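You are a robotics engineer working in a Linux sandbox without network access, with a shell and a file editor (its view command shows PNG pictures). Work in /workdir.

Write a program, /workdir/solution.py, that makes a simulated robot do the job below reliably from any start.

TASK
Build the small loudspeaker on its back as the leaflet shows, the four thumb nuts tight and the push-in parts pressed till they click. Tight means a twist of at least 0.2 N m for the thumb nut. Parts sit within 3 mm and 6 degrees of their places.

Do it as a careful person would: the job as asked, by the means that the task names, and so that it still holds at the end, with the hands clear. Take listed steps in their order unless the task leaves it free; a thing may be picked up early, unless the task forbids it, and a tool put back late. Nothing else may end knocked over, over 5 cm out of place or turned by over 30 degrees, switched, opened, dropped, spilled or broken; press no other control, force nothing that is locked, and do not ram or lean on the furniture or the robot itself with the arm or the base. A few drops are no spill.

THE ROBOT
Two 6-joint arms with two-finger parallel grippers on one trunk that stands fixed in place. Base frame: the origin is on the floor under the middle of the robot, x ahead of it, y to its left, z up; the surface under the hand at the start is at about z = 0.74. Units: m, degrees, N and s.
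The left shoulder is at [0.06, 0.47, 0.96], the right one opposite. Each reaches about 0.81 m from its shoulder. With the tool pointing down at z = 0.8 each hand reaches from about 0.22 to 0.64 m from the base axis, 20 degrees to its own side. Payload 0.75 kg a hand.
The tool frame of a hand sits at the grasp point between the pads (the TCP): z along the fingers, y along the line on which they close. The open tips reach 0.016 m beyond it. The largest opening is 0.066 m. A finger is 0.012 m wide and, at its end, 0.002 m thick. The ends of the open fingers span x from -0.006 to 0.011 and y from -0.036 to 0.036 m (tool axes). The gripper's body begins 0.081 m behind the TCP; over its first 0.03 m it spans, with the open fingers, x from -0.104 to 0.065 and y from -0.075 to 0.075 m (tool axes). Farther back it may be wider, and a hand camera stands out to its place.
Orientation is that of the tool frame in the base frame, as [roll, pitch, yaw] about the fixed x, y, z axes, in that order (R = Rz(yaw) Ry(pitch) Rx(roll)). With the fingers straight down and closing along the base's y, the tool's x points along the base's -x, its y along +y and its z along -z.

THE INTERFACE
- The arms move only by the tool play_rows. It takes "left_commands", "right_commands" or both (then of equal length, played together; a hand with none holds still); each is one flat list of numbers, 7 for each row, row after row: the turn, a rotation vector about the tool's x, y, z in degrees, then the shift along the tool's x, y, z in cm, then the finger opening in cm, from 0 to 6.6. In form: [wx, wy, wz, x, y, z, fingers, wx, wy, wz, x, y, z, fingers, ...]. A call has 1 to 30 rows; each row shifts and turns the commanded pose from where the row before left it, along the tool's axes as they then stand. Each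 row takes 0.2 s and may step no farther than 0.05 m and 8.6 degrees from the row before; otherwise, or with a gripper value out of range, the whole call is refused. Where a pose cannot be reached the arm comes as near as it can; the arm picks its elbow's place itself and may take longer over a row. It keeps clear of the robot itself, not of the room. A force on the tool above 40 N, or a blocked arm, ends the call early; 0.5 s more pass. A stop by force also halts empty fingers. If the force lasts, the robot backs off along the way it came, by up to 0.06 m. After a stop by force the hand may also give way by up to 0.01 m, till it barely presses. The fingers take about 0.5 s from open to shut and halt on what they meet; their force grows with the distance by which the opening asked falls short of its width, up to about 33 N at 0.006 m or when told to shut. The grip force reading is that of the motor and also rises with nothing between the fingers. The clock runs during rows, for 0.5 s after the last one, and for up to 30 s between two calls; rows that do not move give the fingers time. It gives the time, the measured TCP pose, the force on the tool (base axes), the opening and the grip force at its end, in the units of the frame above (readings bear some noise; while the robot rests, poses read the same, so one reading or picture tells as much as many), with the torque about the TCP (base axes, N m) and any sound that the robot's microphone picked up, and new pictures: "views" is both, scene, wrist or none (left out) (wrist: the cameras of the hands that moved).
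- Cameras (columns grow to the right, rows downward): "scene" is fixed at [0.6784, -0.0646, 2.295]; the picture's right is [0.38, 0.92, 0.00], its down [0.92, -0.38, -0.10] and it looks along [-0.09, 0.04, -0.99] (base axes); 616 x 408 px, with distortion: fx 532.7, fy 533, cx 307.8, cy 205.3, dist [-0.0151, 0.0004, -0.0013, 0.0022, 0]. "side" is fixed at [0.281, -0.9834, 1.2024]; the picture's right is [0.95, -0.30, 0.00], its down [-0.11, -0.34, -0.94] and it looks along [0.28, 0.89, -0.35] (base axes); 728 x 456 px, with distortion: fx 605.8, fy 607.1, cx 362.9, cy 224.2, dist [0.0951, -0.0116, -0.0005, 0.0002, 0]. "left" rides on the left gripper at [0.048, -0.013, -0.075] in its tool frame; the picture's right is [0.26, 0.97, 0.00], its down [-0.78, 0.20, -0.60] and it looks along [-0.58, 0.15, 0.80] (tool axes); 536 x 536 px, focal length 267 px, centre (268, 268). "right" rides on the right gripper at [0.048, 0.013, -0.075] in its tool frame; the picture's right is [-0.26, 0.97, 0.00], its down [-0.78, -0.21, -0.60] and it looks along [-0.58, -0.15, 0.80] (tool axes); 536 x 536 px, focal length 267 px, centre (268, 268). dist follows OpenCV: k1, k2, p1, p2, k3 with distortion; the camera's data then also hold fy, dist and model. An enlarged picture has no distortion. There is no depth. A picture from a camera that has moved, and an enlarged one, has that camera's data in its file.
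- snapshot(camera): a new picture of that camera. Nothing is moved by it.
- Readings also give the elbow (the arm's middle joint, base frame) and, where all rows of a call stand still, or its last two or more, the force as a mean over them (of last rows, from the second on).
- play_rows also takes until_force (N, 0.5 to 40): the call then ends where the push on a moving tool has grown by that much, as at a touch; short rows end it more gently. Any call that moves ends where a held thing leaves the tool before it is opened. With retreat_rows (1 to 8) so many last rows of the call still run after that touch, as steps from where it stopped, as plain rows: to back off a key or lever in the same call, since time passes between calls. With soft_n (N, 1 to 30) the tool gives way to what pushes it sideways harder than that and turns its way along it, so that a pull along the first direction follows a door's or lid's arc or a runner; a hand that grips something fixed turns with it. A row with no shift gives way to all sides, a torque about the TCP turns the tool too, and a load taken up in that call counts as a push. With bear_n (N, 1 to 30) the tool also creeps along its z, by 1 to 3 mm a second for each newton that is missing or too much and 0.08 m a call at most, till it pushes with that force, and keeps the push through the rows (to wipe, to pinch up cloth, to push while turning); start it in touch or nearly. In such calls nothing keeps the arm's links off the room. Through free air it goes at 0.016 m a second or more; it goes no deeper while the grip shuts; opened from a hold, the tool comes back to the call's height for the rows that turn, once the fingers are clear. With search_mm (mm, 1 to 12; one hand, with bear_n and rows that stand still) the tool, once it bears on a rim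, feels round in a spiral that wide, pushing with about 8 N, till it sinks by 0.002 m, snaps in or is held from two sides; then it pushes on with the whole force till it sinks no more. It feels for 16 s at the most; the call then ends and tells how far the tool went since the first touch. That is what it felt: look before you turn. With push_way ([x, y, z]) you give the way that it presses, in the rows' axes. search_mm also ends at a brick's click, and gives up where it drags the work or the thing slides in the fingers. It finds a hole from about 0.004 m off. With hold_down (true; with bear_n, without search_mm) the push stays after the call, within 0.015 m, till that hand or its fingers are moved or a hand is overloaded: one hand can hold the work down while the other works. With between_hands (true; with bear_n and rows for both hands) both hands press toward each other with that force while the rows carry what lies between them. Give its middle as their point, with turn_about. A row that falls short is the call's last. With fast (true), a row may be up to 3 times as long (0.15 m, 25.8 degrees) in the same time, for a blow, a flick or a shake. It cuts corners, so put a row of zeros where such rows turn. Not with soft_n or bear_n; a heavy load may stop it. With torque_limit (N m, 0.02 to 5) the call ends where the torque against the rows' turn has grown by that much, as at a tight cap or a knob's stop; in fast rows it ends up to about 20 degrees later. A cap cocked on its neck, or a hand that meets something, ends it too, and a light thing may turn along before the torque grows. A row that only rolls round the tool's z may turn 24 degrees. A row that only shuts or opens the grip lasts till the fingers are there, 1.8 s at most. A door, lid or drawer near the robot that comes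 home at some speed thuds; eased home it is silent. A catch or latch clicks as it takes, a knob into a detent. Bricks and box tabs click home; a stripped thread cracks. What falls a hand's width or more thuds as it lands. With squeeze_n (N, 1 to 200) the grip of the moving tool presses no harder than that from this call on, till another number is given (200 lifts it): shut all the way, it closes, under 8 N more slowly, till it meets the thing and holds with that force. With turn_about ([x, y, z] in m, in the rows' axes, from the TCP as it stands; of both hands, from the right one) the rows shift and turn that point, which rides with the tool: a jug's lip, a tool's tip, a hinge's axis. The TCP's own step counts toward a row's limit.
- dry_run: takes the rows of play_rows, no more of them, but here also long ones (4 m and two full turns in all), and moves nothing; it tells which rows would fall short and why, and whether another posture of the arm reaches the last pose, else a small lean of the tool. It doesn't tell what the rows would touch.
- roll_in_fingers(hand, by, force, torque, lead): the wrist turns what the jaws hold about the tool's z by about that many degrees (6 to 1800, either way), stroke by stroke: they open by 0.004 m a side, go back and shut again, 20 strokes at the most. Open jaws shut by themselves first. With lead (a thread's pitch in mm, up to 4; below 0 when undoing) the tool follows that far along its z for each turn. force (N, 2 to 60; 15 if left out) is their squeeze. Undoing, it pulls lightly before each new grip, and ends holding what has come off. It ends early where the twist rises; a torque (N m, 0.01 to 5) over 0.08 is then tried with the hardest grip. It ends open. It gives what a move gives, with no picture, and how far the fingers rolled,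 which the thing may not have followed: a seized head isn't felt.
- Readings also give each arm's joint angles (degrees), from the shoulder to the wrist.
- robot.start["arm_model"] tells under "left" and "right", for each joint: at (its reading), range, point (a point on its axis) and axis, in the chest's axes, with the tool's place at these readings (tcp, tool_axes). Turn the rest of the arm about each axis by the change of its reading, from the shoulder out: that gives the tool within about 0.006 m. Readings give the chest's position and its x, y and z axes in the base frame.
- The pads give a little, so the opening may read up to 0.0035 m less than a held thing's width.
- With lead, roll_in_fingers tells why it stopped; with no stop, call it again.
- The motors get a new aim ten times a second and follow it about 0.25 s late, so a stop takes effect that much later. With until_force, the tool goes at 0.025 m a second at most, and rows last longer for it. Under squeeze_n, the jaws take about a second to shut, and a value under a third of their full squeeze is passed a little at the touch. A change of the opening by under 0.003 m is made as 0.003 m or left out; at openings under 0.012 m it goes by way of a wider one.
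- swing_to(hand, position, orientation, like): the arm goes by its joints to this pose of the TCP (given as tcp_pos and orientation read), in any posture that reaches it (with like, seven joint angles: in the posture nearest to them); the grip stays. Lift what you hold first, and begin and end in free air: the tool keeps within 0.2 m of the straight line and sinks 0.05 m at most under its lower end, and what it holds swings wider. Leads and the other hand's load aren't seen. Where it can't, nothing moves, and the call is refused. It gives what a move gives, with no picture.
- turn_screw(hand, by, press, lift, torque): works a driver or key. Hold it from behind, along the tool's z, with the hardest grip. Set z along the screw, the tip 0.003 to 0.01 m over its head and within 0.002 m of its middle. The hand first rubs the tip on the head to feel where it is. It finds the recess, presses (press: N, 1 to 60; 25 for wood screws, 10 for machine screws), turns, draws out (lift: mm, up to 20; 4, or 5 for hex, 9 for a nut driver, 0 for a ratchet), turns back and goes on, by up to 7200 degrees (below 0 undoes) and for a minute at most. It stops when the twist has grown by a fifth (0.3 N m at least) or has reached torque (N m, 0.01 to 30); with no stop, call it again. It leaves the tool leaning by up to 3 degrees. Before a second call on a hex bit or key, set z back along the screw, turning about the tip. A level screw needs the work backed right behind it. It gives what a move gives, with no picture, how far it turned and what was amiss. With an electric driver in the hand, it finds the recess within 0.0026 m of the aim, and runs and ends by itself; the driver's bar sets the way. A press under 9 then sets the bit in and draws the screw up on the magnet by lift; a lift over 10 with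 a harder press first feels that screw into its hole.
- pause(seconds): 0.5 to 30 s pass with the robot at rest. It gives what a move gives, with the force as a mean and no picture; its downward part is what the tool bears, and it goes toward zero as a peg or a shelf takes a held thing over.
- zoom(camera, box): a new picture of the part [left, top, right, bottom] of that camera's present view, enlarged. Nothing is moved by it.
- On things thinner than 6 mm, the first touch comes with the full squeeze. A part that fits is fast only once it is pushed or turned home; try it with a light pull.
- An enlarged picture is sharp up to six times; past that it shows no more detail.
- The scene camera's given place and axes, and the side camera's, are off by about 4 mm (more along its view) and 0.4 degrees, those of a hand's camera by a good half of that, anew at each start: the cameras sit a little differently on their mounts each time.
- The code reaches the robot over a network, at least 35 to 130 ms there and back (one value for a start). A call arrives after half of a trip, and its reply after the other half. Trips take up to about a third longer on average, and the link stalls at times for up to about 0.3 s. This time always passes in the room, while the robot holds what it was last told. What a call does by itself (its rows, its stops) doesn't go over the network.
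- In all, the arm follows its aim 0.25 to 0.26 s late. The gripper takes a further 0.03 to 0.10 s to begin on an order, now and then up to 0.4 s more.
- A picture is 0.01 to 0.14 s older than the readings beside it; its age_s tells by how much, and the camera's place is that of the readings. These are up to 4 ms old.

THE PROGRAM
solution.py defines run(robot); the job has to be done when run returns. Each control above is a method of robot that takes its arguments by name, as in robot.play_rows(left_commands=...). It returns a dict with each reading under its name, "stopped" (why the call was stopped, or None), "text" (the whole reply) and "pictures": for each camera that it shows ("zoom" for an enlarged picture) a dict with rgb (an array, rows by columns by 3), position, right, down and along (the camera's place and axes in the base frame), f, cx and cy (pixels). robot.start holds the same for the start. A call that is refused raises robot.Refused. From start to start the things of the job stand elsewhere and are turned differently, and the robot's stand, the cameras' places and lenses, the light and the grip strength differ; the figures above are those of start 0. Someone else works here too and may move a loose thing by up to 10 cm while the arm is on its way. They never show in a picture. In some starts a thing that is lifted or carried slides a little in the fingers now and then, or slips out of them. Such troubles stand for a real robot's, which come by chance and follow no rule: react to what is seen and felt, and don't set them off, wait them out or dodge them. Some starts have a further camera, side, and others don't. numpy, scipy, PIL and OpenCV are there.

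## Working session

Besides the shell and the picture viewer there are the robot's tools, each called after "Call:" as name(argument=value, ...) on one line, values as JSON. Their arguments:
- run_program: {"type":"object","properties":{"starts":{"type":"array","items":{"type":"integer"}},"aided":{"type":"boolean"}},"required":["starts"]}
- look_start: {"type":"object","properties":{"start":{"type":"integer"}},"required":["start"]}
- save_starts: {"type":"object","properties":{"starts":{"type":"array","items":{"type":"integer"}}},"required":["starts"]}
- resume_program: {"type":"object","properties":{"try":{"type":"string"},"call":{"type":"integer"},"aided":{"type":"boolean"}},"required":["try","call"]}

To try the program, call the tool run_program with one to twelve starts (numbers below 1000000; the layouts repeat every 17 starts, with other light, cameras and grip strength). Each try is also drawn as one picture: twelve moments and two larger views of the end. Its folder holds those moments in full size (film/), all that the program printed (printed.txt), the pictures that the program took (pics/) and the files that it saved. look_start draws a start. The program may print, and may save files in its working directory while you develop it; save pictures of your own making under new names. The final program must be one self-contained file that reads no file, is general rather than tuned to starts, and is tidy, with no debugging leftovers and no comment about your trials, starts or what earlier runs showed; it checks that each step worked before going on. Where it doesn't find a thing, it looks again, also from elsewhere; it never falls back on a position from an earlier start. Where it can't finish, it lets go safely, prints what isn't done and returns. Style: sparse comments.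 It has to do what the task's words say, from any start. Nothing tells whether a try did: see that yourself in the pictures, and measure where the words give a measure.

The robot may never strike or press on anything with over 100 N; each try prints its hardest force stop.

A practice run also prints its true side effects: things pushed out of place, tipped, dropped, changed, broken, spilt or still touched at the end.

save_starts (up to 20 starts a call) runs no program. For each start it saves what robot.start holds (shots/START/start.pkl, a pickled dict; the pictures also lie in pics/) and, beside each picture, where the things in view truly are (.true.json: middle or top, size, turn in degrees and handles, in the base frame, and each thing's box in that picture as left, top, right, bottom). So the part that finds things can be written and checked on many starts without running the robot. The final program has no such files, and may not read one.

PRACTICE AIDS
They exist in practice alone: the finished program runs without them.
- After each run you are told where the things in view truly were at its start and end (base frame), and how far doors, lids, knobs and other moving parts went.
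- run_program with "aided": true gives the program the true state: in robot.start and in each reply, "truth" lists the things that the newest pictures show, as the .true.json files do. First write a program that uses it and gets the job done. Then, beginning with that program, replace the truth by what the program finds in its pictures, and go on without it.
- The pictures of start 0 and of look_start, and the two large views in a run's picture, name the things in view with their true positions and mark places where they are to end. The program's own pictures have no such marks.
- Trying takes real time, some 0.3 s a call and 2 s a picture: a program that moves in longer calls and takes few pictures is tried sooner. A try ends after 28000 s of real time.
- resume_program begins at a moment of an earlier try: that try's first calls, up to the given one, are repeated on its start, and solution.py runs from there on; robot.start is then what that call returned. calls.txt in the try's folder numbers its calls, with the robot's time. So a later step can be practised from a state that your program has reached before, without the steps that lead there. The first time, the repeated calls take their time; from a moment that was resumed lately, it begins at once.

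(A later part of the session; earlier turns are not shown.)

```bash
cd /workdir && sed -n 1,340p src/j_job.py
```

```text
# ---------------------------------------------------------------- the job

class Job:
    def __init__(self, robot):
        self.robot, self.sounds = robot, []
        self.arms = [Arm(robot, side, self.sounds) for side in HANDS]
        self.bench, self.calibration = Bench(self.arms), Calibration(self.arms)
        self.cabinet = self.anchor = None
        self.surveyed, self.delivered, self.done, self.turned = False, False, 0, 0
        self.upset, self.missed = {}, []  # where parts of each kind may have fallen; parts that could not be taken

    @property
    def clicked(self):
        return SEATS[self.done][0] in PUSH_IN and self.sounds[-1:] not in ([], ["pop"])

    def nearest(self, point):
        return min(self.arms, key=lambda arm: arm.radius(point))

    # ------------------------------------------------------------ moving about

    def park(self, arm):
        if not arm.parked:
            inward = -np.sign(arm.shoulder[1])
            T = pose(arm.shoulder + (0, 0.29 * inward, 0.03), turn(EZ * inward * 90 * DEG) @ DOWN)
            self.travel(arm, T, 0)
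            arm.parked = True

    def travel(self, arm, T, above=0.06):
        """Takes the tool over everything in between to a place above T."""
        if T[0, 3] > STAND[0]:
            self.park(self.arms[arm is self.arms[0]])
        cloud = hand_cloud(arm.gap if arm.load else arm.opening)
        if arm.load:
            cloud = np.vstack([cloud, apply(arm.hold, arm.load.cloud)])
        here = arm.pose
        for height in np.arange(0.76, 1.06, 0.012):
            start = arm.drawn_in(shifted(here, EZ * max(0, height - here[2, 3])))
            end = arm.drawn_in(shifted(T, EZ * max(above, height - T[2, 3])))
            qa, qb = inverse(arm.side, start), inverse(arm.side, end)
            steps = int(np.abs((qb - qa) * (1, 1, 1, 0.5, 0.5, 0.5)).max() / (3 * DEG)) + 2
            way = (apply(forward(arm.side, q)[0], cloud) for q in np.linspace(qa, qb, steps))
            if all(X[:, 2].min() > TABLE + 0.03
                   and self.bench.clearance(np.vstack([X, X - 0.016 * EZ]), [arm.load]) > 0.012 for X in way):
                break
        arm.rise(start[2, 3] - here[2, 3] - 0.008)
        arm.swing(end, arm.RISING * (qb[1] < qa[1]))
        self.surveyed = False

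    # ------------------------------------------------------------ looking

    def survey(self, kinds=STOCK):
        """Finds the cabinet and the loose parts from overhead."""
        for arm in self.arms:
            self.park(arm)
        view, bench = overhead_view(self.robot, self.calibration.scene), self.bench
        cv2.imwrite(f"survey_{CALLS[0]}.png", np.uint8(view.rgb[:, :, ::-1]))  #D
        survey, before = Survey(view), bench.parts
        bench.parts = [part for part in before if part.fitted or part is self.cabinet]
        for lost in (arm.lost for arm in self.arms):
            if lost and lost.kind == "baffle" and bench.missing("baffle"):
                bench.parts += survey.find_leaning(lost, before)
        if self.cabinet is None or not self.see_work(view):
            self.find_work(survey)
        phantoms = [a for a, b in itertools.combinations(self.missed, 2) if norm(a.place - b.place) < 0.015]
        phantoms = [part for part in phantoms if part.round]
        for part in bench.parts + phantoms:
            survey.explain(part)
        for kind in kinds:
            if bench.missing(kind):
                bench.parts += survey.find(kind, bench.missing(kind), STOCK[kind][1], 0.005 * (kind == "baffle"))
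        for kind, place in self.upset.items():
            if bench.missing(kind):
                bench.parts += survey.find(kind, 1, TIPPED.get(kind, ()))
            if bench.missing(kind):
                seat = apply(self.cabinet.pose, np.array(SEATS[self.done][1]) * MM)
                for part in survey.find_fallen(kind, [place, self.cabinet.place], bench.parts + phantoms, seat):
                    self.pin(part, part.pose)
                    bench.parts.append(part)
        bench.clutter = survey.clutter()
        bench.unseen = next((part.footprint for part in bench.loose("baffle")), None)
        self.surveyed = True

    def find_work(self, survey):
        """Searches the whole overhead view for the cabinet; where something covers it, it is left where it was."""
        height = RIM * MM * (self.anchor is not self.cabinet)
        kind = self.anchor.kind if self.anchor else "cabinet"
        worth, T = max(survey.candidates(kind, resting(kind, 0, height), 1), key=lambda f: f[0], default=(0, None))
        if self.cabinet is None:
            if worth < 1:
                raise Trouble("the cabinet is not to be seen")
            self.cabinet = self.anchor = Part(kind, T)
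            self.bench.parts = [self.cabinet]
        if worth > 0.6:
            before = self.calibration.work
            self.calibration.work = flat_pose(*T[:2, 3], TABLE + height, bearing(T[:3, 0]))
            self.set_work(self.calibration.work)
            if not self.see_work(survey.view, ((10, 3),), 0.6) and worth < 1:
                self.calibration.work = before
                self.set_work(before)

    def search(self, kind):
        """Looks over the table for a missing part with the hands' cameras."""
        for (reach, lean), arm, angle in itertools.product(((0.48, 25), (0.35, 0)), self.arms, (0, 22, 44, 66)):
            toward = -np.sign(arm.shoulder[1]) * angle * DEG
            p = arm.shoulder + level(toward) * reach
            self.travel(arm, pose((p[0], p[1], TABLE + 0.25), turn(EZ * toward) @ turn(-EY * lean * DEG) @ DOWN), 0)
            view = arm.look()
            middle = view.on_plane(view.size * (0.5, 0.25), TABLE)[0, :2]  # the fingers hide the lower half
            survey = Survey(flattened([view], view.camera[:3, 3], middle + [[-0.19], [0.19]]))
            for part in self.bench.parts:
                survey.explain(part)
            self.bench.parts += survey.find(kind, 1, STOCK[kind][1])
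            if self.bench.loose(kind):
                return
        raise Trouble(f"no loose {kind} is to be seen")

    def search_seat(self, kind, seat):
        """Looks whether a part has stayed in or on its seat."""
        part = Part(kind, self.cabinet.pose @ pose(seat))
        arm, rim = self.nearest(part.place), FIRST_TOUCH[kind] * MM - seat[2]
        arm.set_fingers(0.066)
        view = self.view_from(arm, part.place, 0.18)
        self.see_work(view, ((0, 0), (6, 2)))
        part.pose, others = self.cabinet.pose @ pose(seat), self.bench.others(view, part)
        fit = max((view.find(part.shape, shifted(part.pose, EZ * height), spread(4, 4, 3, 5, 5, 5), others)
                   for height in np.arange(0.001, rim + 0.002, 0.006)), key=lambda f: f.quality)
        if fit.quality < 0.75 and kind != "baffle":
            fit = view.find_tumbled(kind, part.middle + EZ * (rim - 0.004), others, fit)
        log("AT SEAT", kind, fit.quality, *mmdeg(offset(fit.pose, part.pose)))  #D
        if fit.quality > 0.62:
            self.pin(part, fit.pose)
            if not self.bench.missing(kind):
                self.bench.parts.remove(self.bench.loose(kind)[-1])
            self.bench.parts.append(part)

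    def pin(self, part, T):
        """Notes the pose of a part that does not simply stand on the table."""
        part.pose, part.seat = T, inv(self.cabinet.pose) @ T

    def see_work(self, view, doubts=((0, 0), (6, 2), (25, 12)), least=0.5):
        """Finds the cabinet, or the baffle once that covers it."""
        T = self.calibration.see_work(view, self.anchor.shape, self.bench.others(view, self.anchor), doubts, least)
        if T is not None:
            self.set_work(T)
        return T is not None

    def set_work(self, T):
        self.cabinet.pose = T if self.anchor is self.cabinet else T @ inv(self.anchor.seat)
        for part in self.bench.parts:
            if part.seat is not None:
                part.pose = self.cabinet.pose @ part.seat

    def see_part(self, view, part):
        """Finds a loose part near where it is thought to be; one that has fallen may lie any way up."""
        flat, others = part.kind != "baffle" and part.seat is None, self.bench.others(view, part)
        doubt = spread(6, 6, 1.2, 0.6, 0.6, 5) if flat else spread(6, 6, 6, 5, 5, 5)
        doubt += self.calibration.doubt(view, part.place)
        fit = view.find(part.shape, part.pose, doubt, others)
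        start = shifted(fit.pose, EZ * 0.006)  # the baffle may lie on its rest
        for _ in range(4):
            if part.kind == "baffle" and fit.quality < 0.78:
                again = view.fit(part.shape, part.pose, doubt, others, start, 16)
                fit, start = max(fit, again, key=lambda f: f.quality), again.pose
                log("POLISHED", again.quality)  #D
        if part.kind in self.upset:
            tumbled = view.find_tumbled(part.kind, part.middle, others, fit)
            if tumbled is not fit:
                log("TUMBLED", part.kind, fit.quality, fit.count, tumbled.quality, tumbled.count, tumbled.pose[:3, 3], tumbled.pose[:3, 2])  #D
                self.pin(part, tumbled.pose)
                return True
        if fit.quality > 0.5:
            part.pose = fit.pose
        return fit.quality > 0.5

    def see_load(self, view):
        """Finds where the held part sits in the fingers; it may have slid or swivelled since it was taken."""
        arm, part = view.arm, view.arm.load
        part.pose = expected = arm.pose @ arm.taken
        pads, axes = apply(arm.pose, PAD), arm.pose[:3, :3]
        A, others = carry(part.place - pads) @ both(axes), self.bench.others(view, part)
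        fit = view.find(part.shape, expected, A @ spread(1.2, 0.5, 1, 1, 1.5, 1) @ A.T, others, 0.5)
        for sink, swivel in ((0, 0), (0.005, 0), (0, 10), (0, -10), (0, 22), (0, -22)):
            if fit.quality < (0.5 if swivel else 0.75):
                guess = pose(pads - EZ * sink, turn(axes[:, 1] * swivel * DEG)) @ shifted(expected, -pads)
                slid = view.find(part.shape, guess, A @ spread(4, 0.8, 4, 3, 8, 3) @ A.T, others)
                if slid.quality * min(1, 1.1 * slid.count / (fit.count + 1)) > max(fit.quality + 0.12, 0.55):
                    fit, arm.taken = slid, inv(arm.pose) @ slid.pose
                    log("SLID", *mmdeg(offset(fit.pose, expected)))  #D
        if fit.quality > 0.45:
            arm.hold = inv(arm.pose) @ fit.pose
            log("hold", part.kind, (arm.hold[:3, 3] * 1000).round(1), arm.hold[:3, 2])  #D
        if fit.quality <= 0.45: log("LOAD NOT SEEN")  #D
        part.pose = arm.pose @ arm.hold

    def calibrate(self, arm):
        """Looks at the cabinet from a few sides, which tells the errors of the arm's joints."""
        toward = bearing(self.cabinet.place - arm.shoulder)
        reach = min(0.5, arm.radius(self.cabinet.place) - 0.06)
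        views, seen = [], 0
        for back, aside, spin, tilt in ((0.04, 0, 0, 0), (0, 0.13, -60, 12), (0, -0.13, 60, 12), (0.1, 0, 20, -12)):
            p = arm.shoulder + level(toward) * (reach - back) + level(toward + 90 * DEG) * aside
            R = turn(EZ * (toward + spin * DEG)) @ turn(EY * tilt * DEG) @ DOWN
            self.travel(arm, pose((p[0], p[1], TABLE + 0.21), R), 0)
            views.append(arm.look())
            seen += self.see_work(views[-1], ((0, 0), (6, 2)), 0.6)
        if seen < 2:
            raise Trouble(f"the {arm.side} hand's camera does not find the cabinet")
        self.calibration.see_fingers(views)

    def view_from(self, arm, point, height):
        toward = bearing(point - arm.shoulder)
        p = point - level(toward) * (height - 0.15)
        self.travel(arm, pose((p[0], p[1], TABLE + height), turn(EZ * toward) @ DOWN), 0)
        return arm.look()

    # ------------------------------------------------------------ handling

    def take(self, part, grasp):
        """Grips a part, unless a close look shows that this needs another plan."""
        arm, grip = grasp.arm, grasp.grip
        arm.set_fingers(grip.opening)
        aimed = part.pose @ grasp.taking
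        height = max(0.04, apply(part.pose, part.cloud)[:, 2].max() - aimed[2, 3] + 0.035)
        self.travel(arm, aimed, height + 0.025)
        arm.descend(arm.drawn_in(shifted(aimed, EZ * height)), 0.005)
        view = arm.look()
        seen = self.see_work(view) if part is self.cabinet else self.see_part(view, part)
        truth_of(self, part.kind, part.place)  #D
        T = part.pose @ grasp.taking
        if part.seat is not None and (norm(offset(T, aimed)[3:]) > 14 * DEG or arm.strain(T) == np.inf):
            log("REPLAN", *mmdeg(offset(T, aimed)), arm.strain(T))  #D
            return False
        self.missed.append(part)
        if not seen:
            raise Trouble(f"the {part.kind} is not where it was")
        for _ in range(3):
            miss = arm.descend(T)
            if norm(miss[:2]) < (0.0015 if part.kind == "nut" else 0.002) and abs(miss[2]) < 0.002:
                break
        arm.set_fingers(0, grip.squeeze)
        log("GRIP", part.kind, "gap", arm.gap * 1000, "width", grip.width * 1000)  #D
        if not -0.008 < arm.gap - grip.width < 0.004:
            raise Trouble(f"the fingers did not close on the {part.kind}")
        self.missed.pop()
        slip = inv(T) @ arm.pose
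        arm.hold = arm.taken = inv(grasp.tool @ pose(slip[:3, 3] * (1, 0, 1), slip[:3, :3]))
        arm.load, arm.grasp, arm.origin, arm.snags, part.seat = part, grasp, part.pose, 0, None
        for other in self.arms:
            other.lost = None
        return True

    def lift(self, arm):
        arm.unstretch()
        arm.rise(0.03)
        self.see_load(arm.look())

    def let_go(self, arm):
        part, arm.load = arm.load, None
        part.pose = arm.pose @ arm.hold
        arm.set_fingers(arm.grasp.grip.opening)
        arm.rise(max(0.02, apply(part.pose, part.cloud)[:, 2].max() - arm.pose[2, 3] + 0.025))

    def put_down(self, arm, rest):
        part, self.delivered = arm.load, False
        self.travel(arm, rest @ inv(arm.hold))
        self.see_load(arm.look())
        T = rest @ inv(arm.hold)
        if arm.strain(T) == np.inf:
            T = arm.drawn_in(rest @ arm.grasp.tool)
        arm.descend(shifted(T, EZ * 0.012), 0.008)
        for _ in range(2):
            if arm.pose[2, 3] - T[2, 3] > 0.002:
                arm.lower(arm.pose[2, 3] - T[2, 3], 0.011 * arm.radius(T[:3, 3]) ** 2)
        self.let_go(arm)
        part.pose = pose((*part.place[:2], rest[2, 3]), rest[:3, :3])

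    def make_room(self, area, site, spared=None):
        """Takes the loose parts out of an area; tells whether there were any."""
        bench = self.bench
        parts = [part for part in bench.in_the_way(area) if part is not spared]
        bench.reserved.append(area)
        for part in parts:
            if part in bench.in_the_way(area):
                self.set_aside(part, site)
        bench.reserved.pop()
        return bool(parts)

    def set_aside(self, part, site):
        seats = [np.array(seat) * MM for kind, seat in SEATS if kind == part.kind]
        self.relay(part, site, {arm for seat in seats for arm in self.bench.fitters(part.kind, site, seat)})

    def relay(self, part, site, fitters):
        """Sets a part down where it is easier to fit to the cabinet at its site."""
        for _ in range(4):
            grasp, rest = self.bench.relay(part, fitters) or (None, None)
            if grasp is None:
                log("NO PLAN", part.kind, part.place, part.pose[:3, 2])  #D
                break
            if part.kind == "baffle" and self.make_room(Part(part.kind, rest).footprint, site, part):
                continue
            log("RELAY", part.kind, grasp.arm.side, "tilt", grasp.tilt / DEG, "pen", grasp.grip.penalty, part.place, part.pose[:3, 2], rest[:3, 3], rest[:3, 2])  #D
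            if self.take(part, grasp):
                self.lift(grasp.arm)
                self.put_down(grasp.arm, rest)
                return part.visited.append(part.place)
        raise Trouble(f"no hand can get at the {part.kind}")

    def clear_hands(self):
        """Sets back whatever a hand still holds, and lifts the hands."""
        for arm in self.arms:
            if arm.load and (arm.load is self.cabinet or arm.load.seat is not None or arm.snags > 1):
                self.let_go(arm)
            elif arm.load:
                arm.snags += 1
                arm.rise(0.03)
                self.put_down(arm, arm.origin)
            elif not arm.parked:
                arm.set_fingers(max(arm.opening, arm.gap + 0.012))
                arm.rise(0.03)

    def haul(self, grasp, way):
        """Draws the cabinet along. Its wall lags askew in the fingers, by an angle that their opening tells."""
        arm, cabinet = grasp.arm, self.cabinet
        self.take(cabinet, grasp)
        first, shut = arm.command @ inv(arm.aim(way[0] @ grasp.tool)), arm.gap
        arm.play(*((first @ arm.aim(T @ grasp.tool), 0.012) for T in way[1:]))
        for k in range(4):
            pads, lag = apply(arm.pose, PAD), -np.sign(arm.twist) * np.arctan((arm.gap - shut) / 0.016)
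            arm.hold = inv(arm.pose) @ flat_pose(*pads, lag) @ shifted(arm.pose @ arm.taken, -pads)
            T = way[-1] @ inv(arm.hold)
            miss = offset(T, arm.pose) * (1, 1, 0, 0, 0, 1)
            log("LAG", lag / DEG, *mmdeg(miss))  #D
            if k == 3 or norm(miss[:2]) + 0.1 * abs(miss[5]) < 0.005 or abs(lag) > 30 * DEG or arm.strain(T) == np.inf:
                break
            arm.play((nudged(arm.command, miss), 0.008))
        self.let_go(arm)
        cabinet.pose = self.calibration.work = flat_pose(*cabinet.place[:2], TABLE, bearing(cabinet.pose[:3, 0]))
        self.calibration.loosen(12, 6)
```

```bash
cd /workdir && sed -n 340,660p src/j_job.py
```

```text
        self.calibration.loosen(12, 6)
        if not self.see_work(self.view_from(arm, cabinet.place, 0.21)):
            raise Trouble("the cabinet is not where it was")

    def move_cabinet(self):
        """Draws the cabinet over the table to where both hands reach it."""
        cabinet, bench = self.cabinet, self.bench
        for hauls in range(6):
            site = bench.site(cabinet, 0.3 + 0.5 * hauls)
            miss = offset(site, cabinet.pose)
            log("CABINET miss", miss[:3] * 1000, miss[5] / DEG)  #D
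            if norm(miss[:2]) < 0.006 and abs(miss[5]) < 3 * DEG:
                return
            self.make_room(bench.swept(cabinet, site), site)
            plan = bench.haul(cabinet, shifted(site, EX * 0.008 * (abs(miss[5]) > 20 * DEG)))
            if plan is None:
                break
            log("HAUL", plan[0].arm.side, plan[0].grip.point, plan[0].tilt / DEG, len(plan[1]))  #D
            self.haul(*plan)
            truth_of(self, "cabinet")  #D
        raise Trouble("the cabinet could not be drawn within reach")

    def fetch(self, kind, seat):
        """Takes up a part so that it can be seated; gives the arm and the part's pose in the cabinet."""
        bench = self.bench
        fitters = bench.fitters(kind, self.cabinet.pose, seat)
        for _ in range(8):
            part = min(bench.loose(kind),
                       key=lambda p: (p.seat is None, bench.work_left(p.place, p.pose[:3, 2], fitters)))
            grasp = bench.direct(part, self.cabinet.pose, seat)
            if grasp is not None: log("INSTALL", kind, grasp.arm.side, part.place)  #D
            if grasp is None:
                self.relay(part, self.cabinet.pose, fitters)
            elif self.take(part, grasp):
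                self.lift(grasp.arm)
                return grasp.arm, bench.seat_for(part, grasp, self.cabinet.pose, seat)[1]
        raise Trouble(f"the {kind} could not be brought within reach")

    # ------------------------------------------------------------ fitting

    def see_miss(self, arm, S):
        """Looks how far the load is off a pose in the cabinet's frame."""
        view = arm.look()
        self.see_load(view)
        if arm.load.kind == "baffle":
            self.see_work(view, ((0, 0), (3, 1)), 0.6)
        elif not self.see_work(view):
            raise Trouble("the cabinet is not where it was")
        miss = offset(arm.pose @ arm.hold, self.cabinet.pose @ S)
        log("MISS", arm.load.kind, *mmdeg(miss))  #D
        truth_of(self, arm.load.kind, arm.load.place)  #D
        return miss

    def align(self, arm, S):
        """Holds the load just above its seat, lined up by the hand's camera."""
        gap = 0.008 if arm.weight else 0.005
        hover = shifted(S, EZ * (FIRST_TOUCH[arm.load.kind] * MM + gap - S[2, 3]))
        self.travel(arm, self.cabinet.pose @ hover @ inv(arm.hold), 0.04)
        self.delivered = True
        for k in range(7):
            miss = self.see_miss(arm, hover)
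            if k == 6 or k and norm(miss[:2]) < 0.0006 + 0.00015 * k and 0.001 - gap < miss[2] < 0.008:
                return
            arm.descend(self.cabinet.pose @ hover @ inv(arm.hold), learning=1 / (1 + 0.5 * k))

    def height_of_load(self, arm, S):
        return (inv(self.cabinet.pose @ S) @ arm.pose @ arm.hold)[2, 3]

    def feed(self, arm, S, height, limit, coax=True):
        """Lowers the load to a height over its seat, wiggling it if it stays above the limit."""
        kind = arm.load.kind
        arm.lower(self.height_of_load(arm, S) - height, 0.004)
        log("FED", kind, self.height_of_load(arm, S) * 1000, "limit", limit * 1000)  #D
        for size in (0.003, 0.0055) * coax:
            if self.height_of_load(arm, S) > limit:
                arm.lower(0, 0.002)
                arm.wiggle(size, TWIST.get(kind, 0) * DEG)
                log("WIGGLED", kind, self.height_of_load(arm, S) * 1000)  #D
        return self.height_of_load(arm, S) < limit

    def enter(self, arm, S, coax=True):
        """Brings the load past the rim of its seat."""
        rim = FIRST_TOUCH[arm.load.kind] * MM - S[2, 3]
        self.align(arm, S)
        if self.feed(arm, S, rim - 0.002, max(rim - 0.0035, 0.0015), coax):
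            arm.load.seat = S
        return arm.load.seat is not None

    def withdraw(self, arm):
        log("AGAIN")  #D
        arm.load.seat = None
        arm.rise(0.025)
        self.calibration.loosen(1.5, 0.5)

    def lay_in(self, arm, S):
        """Lowers a part into its place; the baffle, once it is on the studs, sinks the last bit by itself."""
        part, leeway = arm.load, 0.006 * (arm.load.kind == "baffle")
        for k in range(5):
            if self.enter(arm, S, k > 1 or part.kind != "block"):  # wiggling may tip a block in the fingers
                self.feed(arm, S, 0, 0.002 + leeway / 2)
                miss = self.see_miss(arm, S)
                if miss[2] < 0.0013 + leeway + 0.0005 * k and norm(miss[3:5]) < 1.2 * part.slant:
                    return self.let_go(arm)
            self.withdraw(arm)
        raise Trouble(f"the {part.kind} does not go down into its place")

    def push_in(self, arm, S):
        """Presses a part home, once a light push has shown that it does not jam."""
        leeway = max(0.4 * (FIRST_TOUCH[arm.load.kind] * MM - S[2, 3]), 0.0045)
        for k in range(4):
            if self.enter(arm, S):
                arm.lower(self.height_of_load(arm, S) - 0.004, 0.004)
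                log("SUNK", self.height_of_load(arm, S) * 1000)  #D
                if self.clicked or self.height_of_load(arm, S) < leeway + 0.001 * k:
                    break
            self.withdraw(arm)
        else:
            raise Trouble(f"the {arm.load.kind} does not go into its place")
        for force in (14, 28):
            if not self.clicked:
                arm.bear(force, 12)
                log("PRESSED", force, self.height_of_load(arm, S) * 1000)  #D
        self.let_go(arm)

    def hover_over(self, arm, T, height):
        """Brings the empty hand above a tool pose in the cabinet's frame and looks where the cabinet is."""
        self.travel(arm, self.cabinet.pose @ T, height + 0.02)
        arm.descend(shifted(self.cabinet.pose @ T, EZ * height), 0.005)
        if not self.see_work(arm.look()):
            raise Trouble("the cabinet is not where it was")
        arm.descend(self.cabinet.pose @ T)

    def press_on_top(self, arm, part, angle):
        """Presses a part home with the fingertips."""
        top, opening = np.array(PUSH_IN[part.kind]) * MM
        self.calibration.loosen(1.5, 0.5)
        arm.set_fingers(opening)
        T = arm.upright_at(apply(part.pose, EZ * top) + EZ * (TIP[2] + 0.006), angle, TIP[0])
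        self.hover_over(arm, inv(self.cabinet.pose) @ T, 0.02)
        arm.bear(30, 16)
        log("TOP PRESSED", (arm.pose[2, 3] - T[2, 3] + 0.006) * 1000)  #D
        arm.rise(0.03)

    def start_nut(self, arm, S):
        """Sets a nut on its stud and starts it with one stroke of the wrist."""
        for _ in range(4):
            self.align(arm, S)
            arm.lower(self.height_of_load(arm, S) - 0.006, 0.002)
            log("FED nut", self.height_of_load(arm, S) * 1000)  #D
            arm.load.seat, about = S, np.clip(arm.hold[0, 3], -0.007, 0.007)
            arm.roll(STROKE, 22.5, arm.aim(arm.pose, 0.3 * arm.ROLLING), about, squeeze_n=20)
            arm.play((arm.aim(arm.pose, arm.ROLLING), 0.03))
            if norm(self.see_miss(arm, S)[:2]) < 0.0038:
                arm.load, self.turned = None, 2 * STROKE
                return
            arm.roll(-STROKE - 8, 22.5, about=about)
            self.withdraw(arm)
        raise Trouble("the nut does not go onto its stud")

    def regrip(self, arm, point, angle, bias):
        """Rolls the open hand back round a nut and centres it there; gives the correction that this took."""
        arm.opening = 0.04
        for swing in (0, 60, 0, 60, 0):
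            start = shifted(arm.aim(arm.upright_at(point, arm.wrist_angle), arm.ROLLING), bias)
            arm.roll(angle + swing, 22.5, start)
            error = point - arm.pose[:3, 3]
            log("err", error * 1000, "bias", bias * 1000)  #D
            bias = np.clip(bias + error * (0.5, 0.5, 0.4), -0.012, (0.012, 0.012, 0.01))
            if not swing and norm(error[:2]) < 0.003 and abs(error[2]) < 0.0045:
                break
        arm.opening = 0
        return bias

    def tighten(self, arm, seat):
        """Runs a nut down stroke by stroke, the last ones slowly, till it has resisted twice."""
        bias, resisted = np.zeros(3), False
        for _ in range(20):
            point = apply(self.cabinet.pose, seat + EZ * (0.0198 + 0.0008 * max(0, THREAD - self.turned) / 360))
            slow = resisted or self.turned > FREE_RUN
            span, step, squeeze, limit = (70, 5, 200, 0.25) if slow else (STROKE, 22.5, 15, 0.2)
            bias = self.regrip(arm, point, -span, bias)
            stopped = arm.roll(span, step, squeeze_n=squeeze, torque_limit=limit)
            went = arm.wrist_angle + span
            log("STROKE", self.turned, went, stopped, arm.twist, arm.gap * 1000)  #D
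            if arm.gap < 0.02:
                raise Trouble("the fingers lost the nut")
            self.turned += went
            if stopped:
                arm.set_fingers(0.04)
                if resisted and went < 45:
                    return arm.rise(0.035)
                arm.swing(shifted(arm.upright_at(point, arm.wrist_angle), bias), arm.ROLLING)
            resisted = stopped
        raise Trouble("the nut does not come tight")

    def check_seated(self, arm, part, S):
        """Takes a click as proof that a part sits in its place, or else looks."""
        view, part.pose, part.seat = arm.look(), self.cabinet.pose @ S, S
        if part.kind == "baffle":
            self.anchor, self.calibration.work, part.fitted = part, self.calibration.work @ S, True
            self.cabinet.shape = SHAPES["covered"]
        self.calibration.loosen(1.5, 0.5)
        self.see_work(view)
        T, others = self.cabinet.pose @ S, self.bench.others(view, part)
        if part.kind == "block":  # perched on the tray's rim, it looks nearly the same
            fit = view.fit(part.shape, T, spread(1.3, 1.3, 0.5, 0.7, 0.7, 2), others)
            log("FLAT", fit.quality)  #D
            if fit.quality < 0.76:
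                fit = view.fit(part.shape, T, spread(2, 2, 2, 6, 6, 2), others)
            log_fit(view, part.shape, T, fit, others)  #D
        else:
            fit = view.find(part.shape, T, spread(1, 1, 2, 2, 2, 2), others)
            if fit.quality < 0.6:
                fit = max(fit, view.find(part.shape, T, spread(4, 4, 5, 6, 6, 6), others), key=lambda f: f.quality)
        miss, leeway = part.miss(fit.pose, T), 2 if part.kind == "nut" else 1
        log("SEATED", part.kind, fit.quality, *mmdeg(miss), self.sounds)  #D
        truth_of(self, part.kind, part.place); truth_of(self, "cabinet")  #D
        sits = (fit.quality > 0.5 / leeway and norm(miss[:2]) < 0.004 and miss[2] < 0.0018 * leeway
                and norm(miss[3:5]) < part.slant)
        if not (sits or self.clicked):
            raise Trouble(f"the {part.kind} does not sit in its place")
        if part.kind in PUSH_IN and not self.clicked:
            print(f"The {part.kind} sits in its place, but was not heard to click.")
        part.fitted = True

    def locate(self, kind, seat):
        """Makes sure that a part for this seat is known; one that has clicked is in the seat."""
        bench = self.bench
        if self.clicked:
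            bench.parts = [part for part in bench.parts if part.kind != kind or part.fitted or part.seat is None]
            bench.parts.append(Part(kind, self.cabinet.pose @ pose(seat), pose(seat)))
        if bench.missing(kind) and not self.surveyed:
            self.survey()
        at_seat = any(part.seat is not None and norm(part.seat[:2, 3] - seat[:2]) < 0.016 for part in bench.loose(kind))
        if not at_seat and (self.delivered or bench.missing(kind)):
            self.search_seat(kind, seat)
        if not bench.loose(kind) and kind not in self.upset and kind in TINT:
            self.upset[kind] = self.cabinet.place
            self.survey()
        if not bench.loose(kind):
            self.search(kind)

    def install(self, kind, seat):
        if self.anchor.kind == kind:
            return
        for stray in self.bench.loose():
            if stray.seat is not None and stray.kind != kind and (np.abs(stray.seat[:2, 3]) < (0.14, 0.09)).all():
                self.set_aside(stray, self.cabinet.pose)
        self.locate(kind, seat)
        if kind == "baffle" and cramped(self.cabinet):
            self.move_cabinet()
        part = next((p for p in self.bench.loose(kind) if p.begun(seat)), None)
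        if part is not None:
            arm, S = self.nearest(part.place), pose(seat)
            if kind == "nut":
                arm.set_fingers(0.04)
                self.hover_over(arm, inv(self.cabinet.pose) @ arm.upright_at(part.place + EZ * 0.022, 0), 0.03)
            elif self.clicked:
                self.view_from(arm, part.place, 0.17)
        else:
            arm, S = self.fetch(kind, seat)
            part = arm.load
            (self.start_nut if kind == "nut" else self.push_in if kind in PUSH_IN else self.lay_in)(arm, S)
        if kind == "nut":
            self.tighten(arm, seat)
        for angle in (0, 60, -60):
            if kind in PUSH_IN and not self.clicked:
                self.press_on_top(arm, part, angle)
                log("TOP CLICK" if self.clicked else "NO CLICK")  #D
        self.check_seated(arm, part, S)

    # ------------------------------------------------------------ the whole

    def persist(self, step, *args, tries=6):
        """Does a step; after a mishap it frees the hands, looks afresh and does it again."""
        for attempt in range(tries):
            try:
                if attempt:
                    self.clear_hands()
                    self.survey()
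                return step(*args)
            except (Trouble, ValueError, self.robot.Refused) as trouble:
                log("TROUBLE", trouble, traceback.format_exc().splitlines()[-9:-2])  #D
                self.bench.reserved, reason = [], trouble
                self.upset.update({a.lost.kind: a.lost.place for a in self.arms if a.lost and a.lost.kind in TINT})
        raise Trouble(reason)

    def prepare(self):
        self.persist(self.survey, ())
        for arm in self.arms:
            self.persist(self.calibrate, arm)
        self.persist(self.survey)
        checkpoint(self, "surveyed")  #D
        self.persist(self.move_cabinet)

    def assemble(self):
        for kind, seat in SEATS[self.done:]:
            checkpoint(self, kind)  #D
            self.sounds.clear()
            self.persist(self.install, kind, np.array(seat) * MM)
            self.done, self.delivered, self.missed = self.done + 1, False, []

    def leave(self):
        for _ in range(3):
            try:
                self.clear_hands()
                for arm in self.arms:
                    self.park(arm)
                return
            except (Trouble, self.robot.Refused) as trouble:
                print(f"Trouble in clearing the hands: {trouble}")


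def run(robot):
    job = Job(robot)
    try:
        job.prepare()
        job.assemble()
    except Exception as trouble:
        print(f"Not done ({trouble}): " + ", ".join(kind for kind, _ in SEATS[job.done:]))
    job.leave()
```

```bash
cd /workdir && grep -r -o -h "[a-z ]*leant on[^.;]*" runs/03[4-9]*/calls.txt runs/040*/calls.txt 2>/dev/null | sort | uniq -c | head; grep -l "leant" runs/0[34]*/calls.txt runs/0[34]*/log.txt 2>/dev/null | head -20
```

```text
runs/034_start117/log.txt
runs/040_start168/log.txt
```

```bash
cd /workdir && grep -n "leant" runs/034_start117/log.txt runs/040_start168/log.txt | cut -c1-700; grep -n "leant" runs/0[0-3]*/log.txt | cut -c1-80 | head; cat lg.sh; cat tr.sh
```

```text
runs/034_start117/log.txt:1621:713 call l 1222.4 [511.2 469.1 861.3] 30.3 [-19.1, -12.3, 2.3] 0.18 -127.3 the left forearm leant on something, up to 19 N stops so far: 3, the hardest at 40 N
runs/034_start117/log.txt:1624:715 call l 1223.5 [514.9 469.5 850.5] 30.3 [6.3, 1.7, -2.0] -0.01 -129.3 the left forearm leant on something, up to 35 N stops so far: 4, the hardest at 40 N stopped in row 3 (left hand): the arm was blocked (forearm on something outside); the commanded pose is now the measured one
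runs/040_start168/log.txt:1316:521 call l 963.2 [516.5 471.6 882.7] 30.4 [-19.2, -12.5, 1.1] 0.17 -128.1 the left forearm leant on something, up to 11 N
runs/040_start168/log.txt:1320:523 call l 964.4 [515.9 470.8 872.3] 30.4 [5.5, 1.2, -2.9] 0.09 -129.1 the left forearm leant on something, up to 33 N stops so far: 1 stopped in row 3 (left hand): the arm was blocked (forearm on something outside); the commanded pose is now the measured one
runs/040_start168/log.txt:1322:524 call l 965.6 [518.3 471.1 920.1] 30.4 [-3.4, -1.3, -6.9] 0.23 -125.7 the left forearm leant on something, up to 6 N stops so far: 1
runs/034_start117/log.txt:1621:713 call l 1222.4 [511.2 469.1 861.3] 30.3 [-19.1
runs/034_start117/log.txt:1624:715 call l 1223.5 [514.9 469.5 850.5] 30.3 [6.3, 
#!/bin/bash
# lg.sh run start from to [grep -v pattern]
awk -v a=$3 -v b=$4 '$1+0>=a && $1+0<=b' runs/$1_start$2/log.txt | grep -v "${5:-offsets}" | sed 's/the commanded pose is now the measured one/CMD=MEAS/; s/(the readings are from after the stop)//' | cut -c1-${W:-170}
#!/bin/bash
# tr.sh runprefix: the steps and troubles of each start
for d in runs/$1*; do echo "== $d"; grep -h "TROUBLE\|SLID\|NOT SEEN\|NO CLICK\|SEARCHED\|TOP PRESS\|AGAIN\|REFUSED\|SWING ST\|AT SEAT" $d/log.txt | sed "s/\['.*line [0-9]*, in \([a-z_]*\).*line [0-9]*, in \([a-z_]*\).*/(\1 \2)/; s/TROUBLE/!!/; s/  */ /g" | cut -c1-${W:-110} | tr '\n' ';'; echo; done
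```

```bash
cd /workdir && cat src/c_parts.py; cat src/z_debug.py
```

```text
WOOD, PLY, WALNUT, SLATE = (185, 140, 85), (175, 132, 80), (85, 58, 48), (72, 70, 75)
STEEL, BRASS, SHADED, COPPER, RED = (215, 210, 200), (205, 145, 25), (90, 62, 20), (150, 70, 25), (185, 52, 38)
GREEN, YELLOW, WHITE, FOAM = (55, 110, 62), (220, 170, 45), (225, 208, 185), (165, 150, 132)
BLACK, DARK, CONE, ALLOY, MIRROR = (55, 51, 49), (22, 20, 17), (138, 143, 124), (190, 182, 170), (170, 135, 88)
CORNERS = list(itertools.product((-1, 1), repeat=2))
STUDS = [(114 * i, 64 * j) for i, j in CORNERS]
RIM, FACE = 72, 84


def cabinet_shape():
    s = Shape().box((0, 0), (237, 137), (0, 10.3), PLY)
    for k in (-1, 1):
        s.box((0, 74.2 * k), (260, 11.6), (0, RIM), WALNUT).box((124.2 * k, 0), (11.6, 136.8), (0, RIM), WALNUT)
        s.box((28.5 * k - 50, 0), (3.5, 98.5), (10.3, 15.8), PLY)
    for k in (-1, 0, 1):
        s.box((-50, 47.5 * k), (53.5, 3.5), (10.3, 15.8), PLY)
    for i, j in CORNERS:
        s.box((111.4 * i, 61.4 * j), (14, 14), (10.3, 71.6), PLY)
        s.lathe((114 * i, 64 * j), (2.4, 71.6, STEEL), (2.4, 90, STEEL), (0, 91, None))
        s.lathe((72 + 28 * i, 19.3 * j), (4.5, 10.3, WHITE), (4.5, 17, WHITE), (0, 17, None))
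        if j < 0:
            s.lathe((72 + 28 * i, -19.3), (2.2, 17, WHITE), (2.2, 24.4, WHITE), (0, 24.4, None))
    return s


def covered_shape():
    """The cabinet as it looks under the baffle: of one colour with the baffle's sides, and dark within."""
    s = Shape().box((0, 0), (260, 160), (0, RIM - 0.1), SLATE).box((0, 0), (236, 136), (RIM - 1, RIM), DARK)
    for stud in STUDS:
        s.lathe(stud, (2.4, 71.6, STEEL), (2.4, 90, STEEL), (0, 91, None))
    return s


SHAPES = {
    "cabinet": cabinet_shape(),
    "covered": covered_shape(),
    "baffle": Shape()
    .box((0, 0), (260, 160), (0, 12), SLATE,
         [(x, y, 3.6) for x, y in STUDS] + [(-50, 0, 45.1), (58, 0, 18.7), (30, 50, 13.5), (30, -50, 13.5)])
    .lathe((108, 0), (4.8, 12, STEEL), (4.8, 14.2, STEEL), (2.4, 14.2, STEEL), (2.4, 24, STEEL), (0, 24, None)),
    "board": Shape()
    .box((0, 0), (72, 55), (0, 2.5), GREEN, [(28, -19, 3), (-28, -19, 3)])
    .box((27, 9), (7.9, 24), (2.5, 9.4), WHITE)
    .lathe((-27, 12), (5.4, 2.5, YELLOW), (5.4, 14.3, YELLOW), (0, 14.3, None))
    .lathe((0, 0), (16, 2.5, BLACK), (16, 4.7, BLACK), (14.7, 4.7, COPPER), (14.7, 23, BLACK), (16, 23, BLACK),
           (16, 25, BLACK), (0, 25, None)),
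    "block": Shape().box((0, 0), (49.4, 40.6), (4.5, 23.7), FOAM).box((0, 0), (39.4, 30.6), (0, 4.5), FOAM),
    "nut": Shape().lathe((0, 0), (3.25, 0, BRASS), (9, 0, SHADED), (9, 4.5, BRASS), (13.05, 4.5, BRASS),
                         (12.8, 14, BRASS), (3.25, 14, BLACK), (3.25, 0, None)),
    "woofer": Shape().lathe((0, 0), (30, 0, BLACK), (30, 14, BLACK), (44, 44.5, BLACK), (54, 44.5, BLACK),
                            (54, 48.5, BLACK), (41, 48.5, DARK), (34.1, 46.3, CONE), (10.8, 40, COPPER),
                            (10.8, 61, COPPER), (7, 68, COPPER), (0, 71, None)),
    "tweeter": Shape().lathe((0, 0), (18.2, 0, MIRROR), (18.2, 30, ALLOY), (24.7, 30, ALLOY), (24.7, 30.5, ALLOY),
                             (22.5, 32, ALLOY), (10.75, 27.3, BLACK), (0, 29, None)).stress(10.75),
    "vent": Shape().lathe((0, 0), (10, 0, RED), (11.9, 0, RED), (13.1, 1.8, RED), (13.1, 42.3, RED), (17, 42.3, RED),
                          (17, 51.4, RED), (13.9, 51.4, (90, 20, 12)), (10, 0, None)),
    "knob": Shape().lathe((0, 0), (8.6, 0, (95, 78, 60)), (7.9, 10.9, WHITE), (7.6, 19, WHITE), (0, 19, None)),
}


def fingers_shape(gap, whole=True):
    s = Shape()
    for k in (-1, 1):
        tip, middle, knee, root = ((z, xs, k * (gap / 2 / MM + np.array(ys))) for z, xs, ys in FINGER)
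        s.wedge(tip, middle)
        if whole:
            s.wedge(middle, knee).wedge(knee, root)
    return s


FINGER = [(15.2, (-1, 8.6), (0, 2.3)), (-20, (-13.6, 15.8), (3.4, 17.3)), (-44, (-22, 24), (5.3, 29)),
          (-81, (-25, 29), (7, 33))]
GLOSSY = ("block", "nut", "tweeter", "knob")
CLOUDS = {kind: np.vstack([shape.outline(EZ, lambda _: 0.015)[0], np.reshape(shape.lines, (-1, 3))])
          for kind, shape in SHAPES.items()}
BODY = np.array([p for xs, ys, zs in [((-25, 0, 30), range(-75, 76, 15), (-81,)),
                                      ((45, 65), (-25, -8, 8, 25), (-66, -85, -105)),
                                      ((-45, -65, -88, -110), (-24, 0, 24), (-100, -125))]
                 for p in itertools.product(xs, ys, zs)]) * MM
FINGER_CLOUD = fingers_shape(0).outline(EZ, lambda _: 0.009)[0]


def hand_cloud(gap):
    return np.vstack([BODY, FINGER_CLOUD + np.sign(FINGER_CLOUD[:, 1:2] + 1e-9) * EY * gap / 2])


class Grip:
    """Where the pads meet a part (mm) and the heading along which they close (None: any; AXIAL: along z).

    A grip with a penalty serves only to move the part nearer, not to fit it. At full stretch the fingers may
    lean (degrees), come in askew (degrees) and stop short of the point (mm).
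    """

    def __init__(self, point, heading, width, squeeze=200, penalty=0.0, spare=20, lean=53, skews=(), short=4):
        self.point, self.heading, self.width = np.array(point) * MM, heading, width * MM
        self.opening, self.squeeze, self.penalty = min(width + spare, 66) * MM, squeeze, penalty
        self.lean, self.skews, self.short = lean * DEG, np.radians([0, *skews, *(-a for a in skews)]), short * MM


AXIAL = "axial"
PAD, TIP = np.array([3, 0, 8.5]) * MM, np.array([3, 0, 15.2]) * MM
GRIPS = {
    "cabinet": [*(Grip((x, 74.2 * k, 56), 90, 11.6, spare=26, lean=30) for x in (-70, 0, 70) for k in (-1, 1)),
                *(Grip((124.2 * k, 0, 56), 0, 11.6, spare=26, lean=30) for k in (-1, 1))],
    "board": [*(Grip((0, 0, 16), heading, 29.4) for heading in (90, 70, 110)), Grip((0, 0, 24), None, 32, 25, 0.7)],
    "block": [Grip((0, 0, 18.5), 0, 49.4, 20, skews=(14,), short=10),
              Grip((0, 0, 15), 90, 40.4, 20, 0.1, spare=26, skews=(18, 34), short=12)],
    "baffle": [Grip((17.2, 0, 7), 0, 44.2, spare=16, lean=21),
               *(Grip((3.3, 33.3 * k, 7), 32 * k, 35.8, 200, 1, spare=12, lean=21) for k in (-1, 1)),
               *(Grip((-50, 62.5 * k, 7), 90, 35, 200, 2) for k in (-1, 1)),
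               *(Grip((30, 71.7 * k, 7), 90, 16.5, 200, 2.2, spare=12, lean=29) for k in (-1, 1)),
               Grip((103.4, 0, 7), 0, 53.3, 200, 2.4, lean=36), Grip((-112.5, 0, 7), 0, 35, 200, 2.6)],
    "nut": [Grip((0, 0, 10), None, 26, 25), Grip((0, 0, 15), None, 26, 25, 3, spare=10, lean=10)],
    "woofer": [Grip((0, 0, 53), None, 21.6)],
    "tweeter": [Grip((0, 0, 30), None, 50)],
    "vent": [Grip((0, 0, 51), None, 34)],
    "knob": [Grip((0, 0, 14), None, 16.2)],
}
GRIPS_LYING = {
    "vent": [Grip((0, 0, 47), None, 34), Grip((0, 0, 27), None, 26.2, 25, 1.5, skews=(22, 36)),
             Grip((0, 0, 25.7), AXIAL, 51.4, 25, 2)],
    "nut": [Grip((0, 0, 10.5), None, 25, skews=(15,)), Grip((0, 0, 7), AXIAL, 14, 25, 1, skews=(15,)),
            Grip((0, 0, 3), None, 25, 25, 3, spare=10, lean=10)],
    "tweeter": [Grip((0, 0, 26), None, 49.4), Grip((0, 0, 11), None, 36.4, 200, 1, skews=(18,))],
    "knob": [Grip((0, 0, 10), None, 16.2, skews=(22,)), Grip((0, 0, 9.5), AXIAL, 19, 25, 1, skews=(18,))],
}
# Degrees by which a part that has fallen over lies tipped, and the colour by which it is seen on other things.
TIPPED = {"nut": [90, 180], "knob": [88, 180], "tweeter": [77, 180], "vent": [85, 180]}
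TINT = {"board": GREEN, "block": FOAM, "nut": (235, 195, 70), "tweeter": ALLOY, "woofer": CONE, "vent": RED,
        "knob": WHITE}
# In the leaflet's order: where each part's foot goes, in the cabinet's frame (mm).
SEATS = [("board", (72, 0, 17)), ("block", (-50, -23.75, 10.3)), ("block", (-50, 23.75, 10.3)),
         ("baffle", (0, 0, RIM)), *(("nut", (*STUDS[k], FACE)) for k in (0, 3, 1, 2)),
         ("tweeter", (58, 0, FACE - 21.5)), ("woofer", (-50, 0, FACE - 44.5)),
         ("vent", (30, -50, FACE - 42.3)), ("vent", (30, 50, FACE - 42.3)), ("knob", (108, 0, FACE + 2.2))]
# Height of each part's foot when it first meets the work (mm).
FIRST_TOUCH = {"board": 24.4, "block": 15.8, "baffle": 91, "nut": 91, "tweeter": FACE, "woofer": FACE - 36,
               "vent": FACE, "knob": RIM + 24}
WEIGHT = {"baffle": 3.7, "woofer": 7.0}
# The parts that click in: height of the face that the fingertips may press on, and their opening for it (mm).
PUSH_IN = {"board": (25, 0), "tweeter": (31.5, 42), "woofer": (70, 0), "vent": (51.4, 28.5), "knob": (19, 0)}
# Degrees by which a part is turned to and fro to find its seat.
TWIST = {"board": 4, "block": 4, "baffle": 1.5}
# Degrees by which a seated part may seem to lean.
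SLANT = {"board": 3.5, "block": 4.5, "baffle": 2.8}
# The wrist's range for a stroke on a nut, how far a nut surely runs free and how far in all (degrees).
STROKE, FREE_RUN, THREAD = 157, 1800, 2180


class Part:
    """A part and its pose; one that is in or on the cabinet also has a seat, its pose in the cabinet's frame."""

    def __init__(self, kind, T, seat=None):
        self.kind, self.pose, self.shape, self.cloud = kind, T, SHAPES[kind], CLOUDS[kind]
        self.seat, self.fitted, self.visited = seat, False, []

    @property
    def place(self):
        return self.pose[:3, 3]

    @property
    def upright(self):
        return self.pose[2, 2] > 0.7

    @property
    def inverted(self):
        return self.pose[2, 2] < -0.7

    @property
    def middle(self):
        return apply(self.pose, self.cloud.mean(0))

    @property
    def round(self):
        return not self.shape.boxes

    @property
    def slant(self):
        return SLANT.get(self.kind, 9) * DEG

    @property
    def footprint(self):
        return outline_of(apply(self.pose, self.cloud))

    def begun(self, seat):
        """Whether it is the baffle on its studs, a nut on its stud or a push-in part in its hole."""
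        if self.seat is None or self.kind == "block":
            return False
        miss, rim = self.miss(self.seat, pose(seat)), FIRST_TOUCH[self.kind] * MM - seat[2]
        height = rim + 0.002 if self.kind == "nut" else rim - 0.002 if self.kind in PUSH_IN else 0.002
        return norm(miss[:2]) < 0.003 and miss[2] < height and norm(miss[3:5]) < 1.2 * self.slant

    def miss(self, T, place):
        """How far a pose is off a place, at the part's top, which is seen best."""
        top = pose(EZ * GRIPS[self.kind][0].point[2])
        return offset(T @ top, place @ top)


import pickle, time, base64, traceback
np.set_printoptions(precision=3, suppress=True, linewidth=200)
FITS, CALLS, CAP = [], [0], [1700]
LOG = []
def log(*a):
    LOG.append(' '.join(str(np.round(x, 3) if isinstance(x, (float, np.ndarray)) else x) for x in (CALLS[0], *a)))
def flush():
    open('log.txt', 'w').write('\n'.join(LOG) + '\n'); pickle.dump(FITS, open('fits.pkl', 'wb'))
def register():
    import sys, types
    m = sys.modules['sol'] = types.ModuleType('sol')
    for k, v in list(globals().items()):
        if isinstance(v, type) and v.__module__ == __name__: v.__module__ = 'sol'; setattr(m, k, v)
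def resume(robot):
    register()
    if not RESUME: return None
    job = pickle.loads(base64.b64decode(RESUME[1])); CALLS[0] = RESUME[0]; attach(job, robot); return job
def log_fit(view, shape, prior, fit, others):
    name = lambda s: ([k for k, v in SHAPES.items() if v is s] + ['fingers'])[0]
    d = offset(fit.pose, prior)
    log('fit', len(FITS), name(shape), 'q', round(fit.quality, 2), 'n', fit.count, *mmdeg(d))
    FITS.append(dict(call=CALLS[0], key=view.key, camera=view.camera, kind=name(shape), prior=prior, pose=fit.pose, quality=fit.quality,
                     gap=view.arm.gap if view.arm else None, tool=view.arm.pose if view.arm else None, others=[(name(s), T) for s, T in others]))
KIND = {'speaker cabinet': 'cabinet', 'damping block': 'block', 'speaker baffle': 'baffle', 'crossover board': 'board', 'thumb nut': 'nut', 'woofer': 'woofer', 'tweeter': 'tweeter', 'bass vent': 'vent', 'level knob': 'knob'}
def truepose(t):
    k = KIND[t['name']]; c = np.array(t['centre'])
    if t['tilt'] > 45:
        R = turn(EZ * (t['yaw'] + 180) * DEG) @ turn(EY * t['tilt'] * DEG); return pose(c - R[:, 2] * t['size'][2] / 2, R)
    return flat_pose(c[0], c[1], c[2] - t['size'][2] / 2 if k == 'baffle' else t['foot_top_z'][0], t['yaw'] * DEG)
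class Counted:
    def __init__(s, robot): s.robot, s.start, s.Refused, s.truth = robot, robot.start, robot.Refused, robot.start.get('truth')
    def __getattr__(s, n):
        def f(**kw):
            CALLS[0] += 1
            r = getattr(s.robot, n)(**kw)
            if r.get('truth'): s.truth = r['truth']
            if r.get('time_s', 0) > CAP[0]: raise TimeoutError('overtime')
            return r
        return f
def checkpoint(job, tag):
    robot = job.robot
    for o in (job, *job.arms): o.robot = None
    for p in job.bench.parts + [a.lost for a in job.arms if a.lost]: p.shape = None
    pickle.dump(job, open(f'ck_{CALLS[0]}.pkl', 'wb'))
    attach(job, robot)
    log('CHECKPOINT', tag); flush()
def attach(job, robot):
    for o in (job, *job.arms): o.robot = robot
    for p in job.bench.parts + [a.lost for a in job.arms if a.lost]: p.shape = SHAPES[p.kind]
    if job.anchor is not job.cabinet: job.cabinet.shape = SHAPES['covered']
def truth_of(job, kind, near=None):
    L = [t for t in job.robot.truth or [] if KIND.get(t['name']) == kind]
    if near is not None: L = sorted(L, key=lambda t: norm(t['centre'] - near))[:1]
    for t in L: log('TRUTH', kind, t['centre'], t['yaw'], t['tilt'], t['foot_top_z'])
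def mmdeg(d): return [' '.join('%.1f' % x for x in v).join('[]') for v in (d[:3] * 1000, d[3:] / DEG)]
def log_call(arm, r):
    extra = [l for l in r['text'].splitlines() if not l.startswith(('left_', 'right_', 'chest', 'time_s')) or len(l) > 90]
    extra = [l for l in extra if 'joints allow' not in l and l.strip()]
    log('call', arm.side[0], r['time_s'], (arm.reading[:3, 3] * 1000).round(1), round(arm.gap * 1000, 1), r[arm.side + '_ft_force'], r[arm.side + '_ft_torque'][2], r[arm.side + '_joint angles'][-1], *extra)

def run(robot):
    robot = Counted(robot); t0 = time.process_time()
    job = resume(robot) or Job(robot)
    try:
        try:
            if job.cabinet is None: job.prepare()
            elif job.done == 0: job.persist(job.move_cabinet)
            job.assemble()
        except Trouble as trouble: print(f"Not done ({trouble}): " + ", ".join(kind for kind, _ in SEATS[job.done:]))
        checkpoint(job, 'end')
        job.leave()
    except Exception: log(traceback.format_exc()); print(traceback.format_exc()[-300:])
    print('troubles', sum('TROUBLE' in l for l in LOG), 'cpu', round(time.process_time() - t0))
    flush()
```

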